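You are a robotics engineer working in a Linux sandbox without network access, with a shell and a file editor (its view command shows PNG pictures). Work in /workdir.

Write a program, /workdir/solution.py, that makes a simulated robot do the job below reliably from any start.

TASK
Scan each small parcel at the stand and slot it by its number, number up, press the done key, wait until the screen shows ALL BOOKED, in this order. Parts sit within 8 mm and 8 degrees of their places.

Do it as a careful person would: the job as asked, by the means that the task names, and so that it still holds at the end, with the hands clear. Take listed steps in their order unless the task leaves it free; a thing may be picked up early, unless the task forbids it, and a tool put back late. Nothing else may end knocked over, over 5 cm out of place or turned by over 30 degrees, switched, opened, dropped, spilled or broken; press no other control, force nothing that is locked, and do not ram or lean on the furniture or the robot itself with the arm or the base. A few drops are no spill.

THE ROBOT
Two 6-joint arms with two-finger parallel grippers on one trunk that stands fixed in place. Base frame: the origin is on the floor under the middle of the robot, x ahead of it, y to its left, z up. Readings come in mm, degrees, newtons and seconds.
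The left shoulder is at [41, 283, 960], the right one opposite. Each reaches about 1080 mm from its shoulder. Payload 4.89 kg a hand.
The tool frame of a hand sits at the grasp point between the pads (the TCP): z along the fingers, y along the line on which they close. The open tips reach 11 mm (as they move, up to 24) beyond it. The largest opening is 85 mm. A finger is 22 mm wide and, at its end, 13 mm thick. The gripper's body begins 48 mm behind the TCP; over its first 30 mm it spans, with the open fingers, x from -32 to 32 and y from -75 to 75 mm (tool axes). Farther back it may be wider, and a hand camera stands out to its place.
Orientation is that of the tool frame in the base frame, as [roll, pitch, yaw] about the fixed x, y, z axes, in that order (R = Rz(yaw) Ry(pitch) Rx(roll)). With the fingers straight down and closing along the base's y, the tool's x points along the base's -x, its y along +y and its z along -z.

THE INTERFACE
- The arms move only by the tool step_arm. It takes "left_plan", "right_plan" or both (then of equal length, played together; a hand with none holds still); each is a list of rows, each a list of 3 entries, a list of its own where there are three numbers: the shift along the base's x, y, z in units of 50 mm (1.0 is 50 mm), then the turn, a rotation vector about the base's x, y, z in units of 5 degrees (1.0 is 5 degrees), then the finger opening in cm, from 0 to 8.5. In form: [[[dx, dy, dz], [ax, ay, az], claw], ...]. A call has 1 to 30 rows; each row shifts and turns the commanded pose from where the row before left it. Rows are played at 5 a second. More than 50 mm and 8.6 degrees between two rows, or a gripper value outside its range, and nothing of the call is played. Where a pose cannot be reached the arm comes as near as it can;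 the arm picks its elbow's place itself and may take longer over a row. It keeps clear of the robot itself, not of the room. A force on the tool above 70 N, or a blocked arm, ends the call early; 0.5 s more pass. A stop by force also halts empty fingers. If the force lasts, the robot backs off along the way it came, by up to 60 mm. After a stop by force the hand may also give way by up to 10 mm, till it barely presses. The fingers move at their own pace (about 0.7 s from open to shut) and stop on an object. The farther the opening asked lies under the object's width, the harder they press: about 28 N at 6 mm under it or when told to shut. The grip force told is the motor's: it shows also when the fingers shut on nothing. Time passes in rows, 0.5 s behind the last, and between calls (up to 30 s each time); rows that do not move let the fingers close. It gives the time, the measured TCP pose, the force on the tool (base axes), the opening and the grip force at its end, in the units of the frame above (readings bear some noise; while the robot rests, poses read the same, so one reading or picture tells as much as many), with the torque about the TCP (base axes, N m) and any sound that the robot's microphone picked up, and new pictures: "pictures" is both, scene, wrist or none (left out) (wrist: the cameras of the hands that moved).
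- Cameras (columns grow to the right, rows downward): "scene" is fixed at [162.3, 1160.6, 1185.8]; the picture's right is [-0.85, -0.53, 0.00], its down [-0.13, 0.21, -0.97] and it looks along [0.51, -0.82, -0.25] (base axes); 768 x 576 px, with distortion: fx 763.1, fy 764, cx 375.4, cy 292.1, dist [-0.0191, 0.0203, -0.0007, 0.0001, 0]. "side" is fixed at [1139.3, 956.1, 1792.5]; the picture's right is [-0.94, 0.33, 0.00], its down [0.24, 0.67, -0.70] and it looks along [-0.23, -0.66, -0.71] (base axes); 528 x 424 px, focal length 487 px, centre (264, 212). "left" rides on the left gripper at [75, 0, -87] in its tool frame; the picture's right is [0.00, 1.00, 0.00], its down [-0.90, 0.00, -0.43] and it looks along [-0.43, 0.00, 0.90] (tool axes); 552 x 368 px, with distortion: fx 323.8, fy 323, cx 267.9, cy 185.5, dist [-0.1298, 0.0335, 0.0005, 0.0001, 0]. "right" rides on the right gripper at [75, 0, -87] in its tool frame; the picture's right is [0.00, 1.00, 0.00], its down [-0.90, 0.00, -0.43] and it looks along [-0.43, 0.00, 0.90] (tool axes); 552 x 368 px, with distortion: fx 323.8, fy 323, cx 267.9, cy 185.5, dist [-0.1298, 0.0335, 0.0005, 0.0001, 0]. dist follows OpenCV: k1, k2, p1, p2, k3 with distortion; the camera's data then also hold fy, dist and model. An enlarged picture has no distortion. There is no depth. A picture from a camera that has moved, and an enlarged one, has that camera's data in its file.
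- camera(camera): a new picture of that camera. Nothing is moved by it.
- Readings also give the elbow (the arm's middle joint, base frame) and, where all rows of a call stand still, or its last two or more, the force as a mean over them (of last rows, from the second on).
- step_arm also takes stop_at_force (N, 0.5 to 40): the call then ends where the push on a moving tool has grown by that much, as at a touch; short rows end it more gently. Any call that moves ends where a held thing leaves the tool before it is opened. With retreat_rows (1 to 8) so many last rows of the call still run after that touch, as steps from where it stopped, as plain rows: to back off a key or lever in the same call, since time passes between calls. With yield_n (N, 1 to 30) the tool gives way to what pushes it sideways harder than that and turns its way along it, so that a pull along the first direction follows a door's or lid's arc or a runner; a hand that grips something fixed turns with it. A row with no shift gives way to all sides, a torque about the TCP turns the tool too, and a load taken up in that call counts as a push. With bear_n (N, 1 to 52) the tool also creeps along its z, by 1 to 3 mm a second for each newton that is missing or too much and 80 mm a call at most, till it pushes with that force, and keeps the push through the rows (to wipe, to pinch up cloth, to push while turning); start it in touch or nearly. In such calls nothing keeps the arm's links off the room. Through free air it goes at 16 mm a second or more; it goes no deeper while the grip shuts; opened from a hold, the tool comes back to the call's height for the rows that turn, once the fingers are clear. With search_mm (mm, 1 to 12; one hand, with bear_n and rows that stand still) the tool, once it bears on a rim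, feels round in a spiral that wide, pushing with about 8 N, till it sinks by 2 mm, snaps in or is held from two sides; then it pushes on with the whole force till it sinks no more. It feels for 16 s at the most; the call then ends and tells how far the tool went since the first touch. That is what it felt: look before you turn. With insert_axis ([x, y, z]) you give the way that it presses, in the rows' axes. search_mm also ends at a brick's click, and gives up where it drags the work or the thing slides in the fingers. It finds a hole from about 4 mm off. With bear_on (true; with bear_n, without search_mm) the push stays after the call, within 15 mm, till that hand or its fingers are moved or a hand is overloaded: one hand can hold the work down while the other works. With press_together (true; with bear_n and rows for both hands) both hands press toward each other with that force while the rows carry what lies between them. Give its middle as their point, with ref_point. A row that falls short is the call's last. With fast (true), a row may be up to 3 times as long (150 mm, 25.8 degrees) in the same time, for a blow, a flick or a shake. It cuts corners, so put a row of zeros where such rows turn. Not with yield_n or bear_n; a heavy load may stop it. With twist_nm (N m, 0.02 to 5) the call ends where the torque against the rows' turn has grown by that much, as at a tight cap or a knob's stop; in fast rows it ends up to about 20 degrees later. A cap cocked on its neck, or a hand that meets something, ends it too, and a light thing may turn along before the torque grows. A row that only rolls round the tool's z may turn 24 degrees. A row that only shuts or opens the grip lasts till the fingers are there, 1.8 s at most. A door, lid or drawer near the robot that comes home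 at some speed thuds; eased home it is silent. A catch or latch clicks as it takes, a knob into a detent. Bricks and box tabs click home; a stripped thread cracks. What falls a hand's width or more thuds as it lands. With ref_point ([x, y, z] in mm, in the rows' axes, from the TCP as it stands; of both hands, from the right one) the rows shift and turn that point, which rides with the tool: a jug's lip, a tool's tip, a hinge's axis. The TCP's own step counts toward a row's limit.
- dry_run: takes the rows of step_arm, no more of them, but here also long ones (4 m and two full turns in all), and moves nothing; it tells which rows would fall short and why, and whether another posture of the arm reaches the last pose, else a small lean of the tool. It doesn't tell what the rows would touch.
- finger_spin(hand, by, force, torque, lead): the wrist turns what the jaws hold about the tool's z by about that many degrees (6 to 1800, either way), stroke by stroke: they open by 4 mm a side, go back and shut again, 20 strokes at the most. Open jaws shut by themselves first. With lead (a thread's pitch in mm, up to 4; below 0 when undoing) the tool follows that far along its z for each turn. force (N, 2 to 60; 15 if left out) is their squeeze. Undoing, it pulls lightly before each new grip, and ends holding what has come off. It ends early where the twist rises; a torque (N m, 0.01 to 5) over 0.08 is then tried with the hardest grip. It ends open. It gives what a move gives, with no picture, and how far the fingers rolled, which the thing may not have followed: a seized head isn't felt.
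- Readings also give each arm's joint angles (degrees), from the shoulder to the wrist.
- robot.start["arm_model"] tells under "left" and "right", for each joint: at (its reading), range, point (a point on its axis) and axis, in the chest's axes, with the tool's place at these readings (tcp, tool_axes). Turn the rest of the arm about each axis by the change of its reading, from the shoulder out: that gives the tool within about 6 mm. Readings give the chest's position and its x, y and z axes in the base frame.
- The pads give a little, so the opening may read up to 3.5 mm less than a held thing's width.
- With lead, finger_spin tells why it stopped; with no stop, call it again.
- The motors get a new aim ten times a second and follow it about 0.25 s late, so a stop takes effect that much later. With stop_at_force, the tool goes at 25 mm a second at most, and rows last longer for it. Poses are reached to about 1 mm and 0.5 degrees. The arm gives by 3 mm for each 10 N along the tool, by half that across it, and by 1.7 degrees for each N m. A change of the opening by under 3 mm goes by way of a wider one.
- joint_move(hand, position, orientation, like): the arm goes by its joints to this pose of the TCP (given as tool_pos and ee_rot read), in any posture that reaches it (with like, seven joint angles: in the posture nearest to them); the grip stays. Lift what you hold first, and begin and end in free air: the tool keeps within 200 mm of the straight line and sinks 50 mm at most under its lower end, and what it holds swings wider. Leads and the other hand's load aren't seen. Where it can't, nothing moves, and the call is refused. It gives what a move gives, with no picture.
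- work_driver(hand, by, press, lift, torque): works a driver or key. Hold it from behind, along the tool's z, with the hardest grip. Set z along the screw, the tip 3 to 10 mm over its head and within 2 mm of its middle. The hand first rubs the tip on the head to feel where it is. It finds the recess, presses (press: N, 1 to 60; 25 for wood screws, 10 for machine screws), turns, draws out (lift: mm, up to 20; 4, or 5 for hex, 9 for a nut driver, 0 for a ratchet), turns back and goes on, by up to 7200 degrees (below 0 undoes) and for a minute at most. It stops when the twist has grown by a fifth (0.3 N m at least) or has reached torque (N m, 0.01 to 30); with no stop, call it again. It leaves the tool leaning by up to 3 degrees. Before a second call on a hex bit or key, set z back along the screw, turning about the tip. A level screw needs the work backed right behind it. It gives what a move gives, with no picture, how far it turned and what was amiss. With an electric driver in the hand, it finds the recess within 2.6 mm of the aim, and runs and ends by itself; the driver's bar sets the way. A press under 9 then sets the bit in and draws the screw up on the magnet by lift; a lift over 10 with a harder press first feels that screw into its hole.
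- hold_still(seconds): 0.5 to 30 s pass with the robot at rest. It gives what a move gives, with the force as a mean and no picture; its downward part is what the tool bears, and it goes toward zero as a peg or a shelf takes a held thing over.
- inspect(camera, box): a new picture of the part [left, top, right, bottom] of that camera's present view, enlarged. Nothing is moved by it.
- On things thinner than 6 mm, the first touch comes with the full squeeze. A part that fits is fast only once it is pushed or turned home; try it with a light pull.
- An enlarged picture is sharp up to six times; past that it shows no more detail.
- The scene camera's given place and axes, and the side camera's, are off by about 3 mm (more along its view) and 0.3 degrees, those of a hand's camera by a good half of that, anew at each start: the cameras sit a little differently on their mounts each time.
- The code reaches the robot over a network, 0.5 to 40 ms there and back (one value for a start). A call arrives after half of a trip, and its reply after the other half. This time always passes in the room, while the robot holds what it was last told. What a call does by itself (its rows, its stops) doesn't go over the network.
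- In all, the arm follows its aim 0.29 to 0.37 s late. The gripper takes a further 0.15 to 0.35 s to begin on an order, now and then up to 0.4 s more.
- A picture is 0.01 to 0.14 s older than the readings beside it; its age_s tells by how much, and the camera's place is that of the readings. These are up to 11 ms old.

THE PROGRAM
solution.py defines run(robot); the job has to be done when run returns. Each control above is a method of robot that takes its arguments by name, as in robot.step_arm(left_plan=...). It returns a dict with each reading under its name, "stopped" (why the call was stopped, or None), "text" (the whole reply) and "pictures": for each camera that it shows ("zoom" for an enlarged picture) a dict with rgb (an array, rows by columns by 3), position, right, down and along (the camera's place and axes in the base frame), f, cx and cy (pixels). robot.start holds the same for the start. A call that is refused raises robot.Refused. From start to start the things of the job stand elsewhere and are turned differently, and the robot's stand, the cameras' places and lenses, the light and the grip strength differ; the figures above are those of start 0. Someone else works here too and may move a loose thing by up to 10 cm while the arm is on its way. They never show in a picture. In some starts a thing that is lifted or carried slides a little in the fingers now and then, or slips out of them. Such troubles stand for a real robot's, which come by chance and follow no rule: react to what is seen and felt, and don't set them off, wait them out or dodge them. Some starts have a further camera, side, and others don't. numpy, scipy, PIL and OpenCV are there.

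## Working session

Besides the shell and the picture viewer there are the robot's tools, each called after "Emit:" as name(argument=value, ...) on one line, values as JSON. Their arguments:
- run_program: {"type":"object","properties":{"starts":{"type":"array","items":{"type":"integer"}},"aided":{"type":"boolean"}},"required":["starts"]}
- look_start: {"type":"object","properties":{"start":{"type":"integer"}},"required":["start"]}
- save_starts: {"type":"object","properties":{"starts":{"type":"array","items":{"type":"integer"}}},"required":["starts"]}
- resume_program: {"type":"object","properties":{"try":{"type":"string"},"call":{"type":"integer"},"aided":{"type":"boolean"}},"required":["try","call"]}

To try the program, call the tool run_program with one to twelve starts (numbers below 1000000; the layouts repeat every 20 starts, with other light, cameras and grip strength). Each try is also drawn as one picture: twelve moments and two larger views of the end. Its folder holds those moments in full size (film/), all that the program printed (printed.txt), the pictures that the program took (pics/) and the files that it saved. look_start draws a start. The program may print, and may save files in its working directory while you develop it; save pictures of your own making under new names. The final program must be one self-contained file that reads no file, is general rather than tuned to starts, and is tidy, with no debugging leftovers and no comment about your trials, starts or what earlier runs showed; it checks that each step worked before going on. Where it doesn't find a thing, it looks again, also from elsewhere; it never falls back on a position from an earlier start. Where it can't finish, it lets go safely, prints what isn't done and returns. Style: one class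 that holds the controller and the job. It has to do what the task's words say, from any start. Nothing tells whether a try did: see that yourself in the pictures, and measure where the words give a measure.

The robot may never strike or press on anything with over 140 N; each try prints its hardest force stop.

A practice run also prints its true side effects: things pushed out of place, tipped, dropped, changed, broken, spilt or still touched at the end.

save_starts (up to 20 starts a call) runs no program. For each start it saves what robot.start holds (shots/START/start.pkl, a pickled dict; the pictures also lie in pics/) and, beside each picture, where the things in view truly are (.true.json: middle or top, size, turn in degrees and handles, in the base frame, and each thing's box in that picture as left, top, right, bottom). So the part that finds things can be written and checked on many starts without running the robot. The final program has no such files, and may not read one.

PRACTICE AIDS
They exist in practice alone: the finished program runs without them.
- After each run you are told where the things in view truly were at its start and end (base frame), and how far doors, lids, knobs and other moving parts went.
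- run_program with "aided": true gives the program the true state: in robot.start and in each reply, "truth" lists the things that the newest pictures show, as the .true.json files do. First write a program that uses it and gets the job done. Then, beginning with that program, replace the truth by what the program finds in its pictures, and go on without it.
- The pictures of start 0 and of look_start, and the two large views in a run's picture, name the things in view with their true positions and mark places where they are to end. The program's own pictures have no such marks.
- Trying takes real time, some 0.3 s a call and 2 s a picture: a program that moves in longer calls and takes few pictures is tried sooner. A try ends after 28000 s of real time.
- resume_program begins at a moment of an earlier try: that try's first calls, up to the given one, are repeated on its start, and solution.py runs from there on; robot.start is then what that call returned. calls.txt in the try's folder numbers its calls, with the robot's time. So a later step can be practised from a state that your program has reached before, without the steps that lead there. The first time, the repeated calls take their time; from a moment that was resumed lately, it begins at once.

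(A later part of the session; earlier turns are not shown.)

View /tmp/ends_029.png

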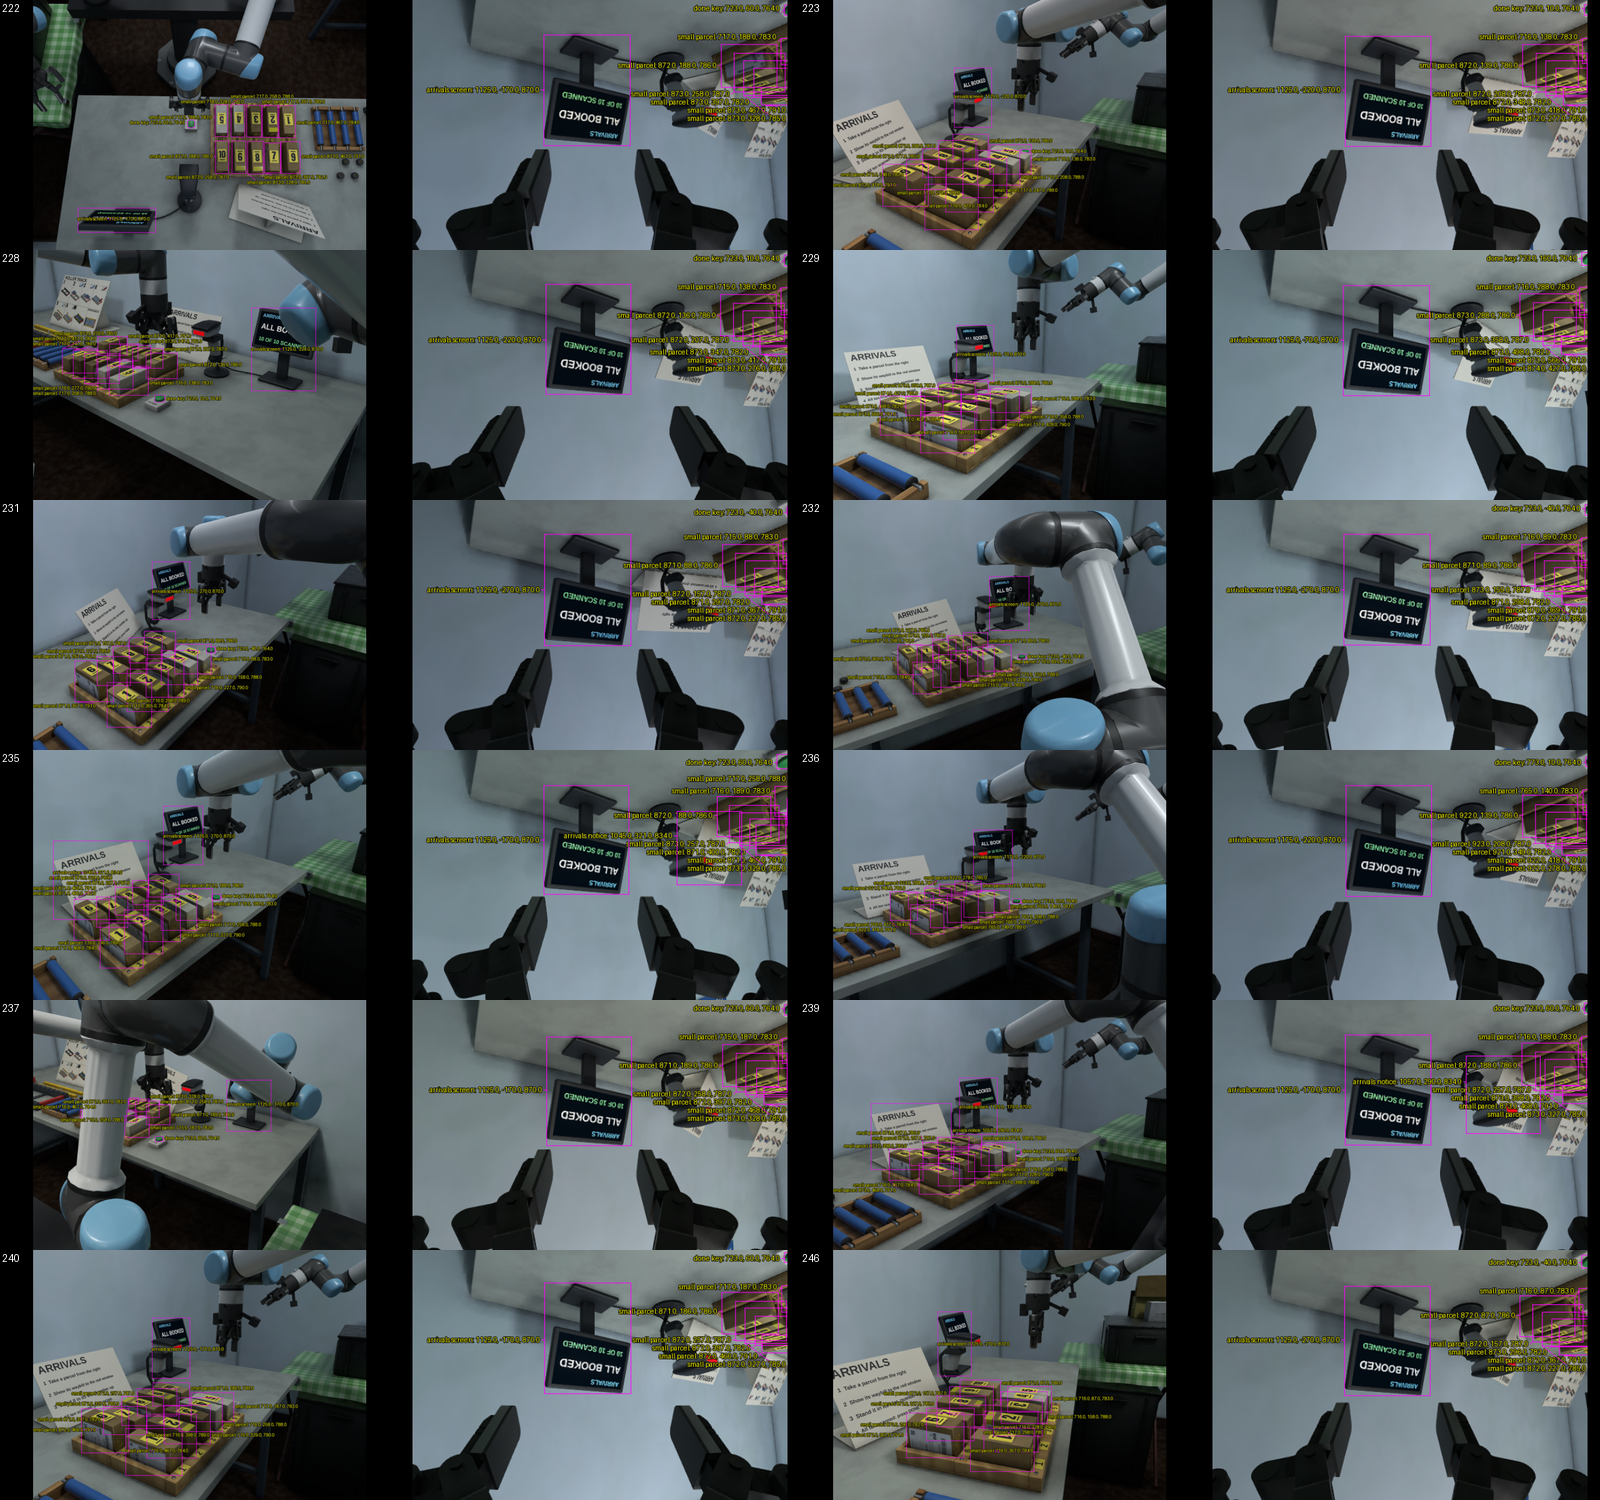

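```bash
cd /workdir; grep -n "^class \|^def \|^import \|^from " solution.py; sed -n 1,25p solution.py; grep -n "print(" solution.py; grep -n -i "imwrite\|\.save(\|pickle\|np\.load\|sleep" solution.py; cmp solution.py runs/029_start246/solution.py && echo same
```

```text
5:import contextlib
6:import functools
7:import itertools
8:from types import SimpleNamespace
10:import cv2
11:import numpy as np
12:from scipy.ndimage import map_coordinates
13:from scipy.optimize import least_squares
14:from scipy.spatial.transform import Rotation
138:def turn(axis, degrees):
143:def heading(v):
148:def wrap(degrees, period=360.0):
152:def frame(position, axes=None):
161:def apply(pose, points):
165:def tilt_of(pose):
170:def shifted(pose, shift):
174:def level_pose(position, yaw):
178:def hand_pose(position, yaw=0.0, pitch=0.0, roll=0.0):
183:def aimed(eye, target):
190:def box(low, high):
195:def gap(these, those):
215:def swept(boxes, way, heights=(0, 20, 45, 75, 110)):
221:def gripper_boxes(opening):
234:def parcel_box(height):
239:def laid_flat(parcel, floor):
246:def tipping_path(parcel, yaw, lean):
261:def arm_geometry(model, chest):
272:def arm_posture(arm, pose):
284:def distance(pose, other):
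291:def make_view(picture, mount=np.eye(4)):
309:def project(view, points):
315:def rays(view, pixels):
322:def on_level(view, pixels, z):
328:def grid(shape, step):
334:def rectify(view, plane, shape, step, image=None):
342:def visible(view, plane, shape, step):
348:def yellowness(rgb):
353:def hide(view, boxes):
360:def triangulate(sightings):
370:def largest_patch(view, mask, least):
381:def red_window(view):
386:def count_line(view):
394:def locate_bar(sightings):
409:def green_key(view, z):
423:def edge_maps(views, plane, size, step):
437:def lying_parcel(views, middle, width, half, yaws, step):
458:def loops_of(outline):
462:def ink_loops(kind, number):
469:def drawing(kind, number):
481:def print_edges(kind, number):
503:def align_print(view, kind, number, pose, tilting=False, reaches=(3, 3, 2, 1.5, 1, 1, 1)):
537:def likeness(values, others):
542:def rate_print(view, kind, number, pose):
559:def underlined(fit):
566:def fit_print(view, kind, number, pose, tilting=False):
570:def fit_label(view, number, pose):
578:def certainty_of(fit):
586:def yellow_quads(view):
598:def sloping_labels(view, known):
623:def search_shapes(kind, step):
639:def print_candidates(view, kind, plane, half, most):
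656:def read_print(view, kind, guess):
672:def fit_mount(fits):
700:def tag_place(number):
706:def tag_pose(tray, number):
710:def tray_through(places):
719:def tags_in(view, tray):
731:def tray_in(view, z):
745:def word_shape(word):
752:def read_word(ink):
765:def read_line(ink, letters):
776:def screen_text(view, screen):
792:class ParcelBooker:
1732:def run(robot):
"""Books in small parcels: scans each at the stand, stands it in its numbered slot, then presses the done key.

Lengths are in mm and angles in degrees. Poses are 4 x 4 matrices in the base frame; a parcel's pose is that of
the number label on its top, with x along the parcel and z up."""
import contextlib
import functools
import itertools
from types import SimpleNamespace

import cv2
import numpy as np
from scipy.ndimage import map_coordinates
from scipy.optimize import least_squares
from scipy.spatial.transform import Rotation

X, Y, Z = np.eye(3)
CORNERS = np.array(list(itertools.product((-1.0, 1.0), repeat=3)))
HANDS = ("left", "right")
NUMBERS = range(1, 11)

# The robot.
TOOL_TO_HAND = np.diag([-1.0, 1.0, -1.0])
CAMERA_PLACE, CAMERA_SLOPE = np.array([-75.0, 0.0, 87.0]), 25.5
WIDE_OPEN, SHUT = 85, 0
FINGER_REACH, FINGER_WIDTH = 24, 22
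503:def align_print(view, kind, number, pose, tilting=False, reaches=(3, 3, 2, 1.5, 1, 1, 1)):
542:def rate_print(view, kind, number, pose):
566:def fit_print(view, kind, number, pose, tilting=False):
567:    return rate_print(view, kind, number, align_print(view, kind, number, pose, tilting))
572:    fit = fit_print(view, "label", number, pose, tilting=True)
574:        return fit_print(view, "label", number, level_pose(fit.pose[:3, 3], heading(fit.pose[:3, 0])))
613:        guesses = sorted((rate_print(view, "label", number, pose) for number in NUMBERS for pose in poses),
617:            fit = max(fit, read_print(view, "label", fit.pose), key=lambda fit: fit.score)
656:def read_print(view, kind, guess):
659:        fits = [rate_print(view, kind, number, pose @ frame(0, turn(Z, yaw)))
667:        fits = [fit_print(view, kind, fit.number, fit.pose) for fit in ranked(best.pose)[:3]]
727:            fits.append(fit_print(view, "tag", number, shifted(expected, near[0])))
734:        fit = read_print(view, "tag", guess)
1043:                fit = read_print(view, "label", guess)
1435:        fit = fit_print(view, "label", number, pose @ hold, tilting=True)
1437:            guesses = [rate_print(view, "label", number, pose @ frame((x, 0, z), turn(Y, pitch)) @ hold)
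1440:                again = fit_print(view, "label", number, guess.pose, tilting=True)
1634:                print(f"{trouble}; trying again")
1724:            print("All ten parcels are scanned and slotted, and the screen shows ALL BOOKED.")
1726:            print(f"Not finished: {trouble}. Parcels not scanned and slotted: "
same
```

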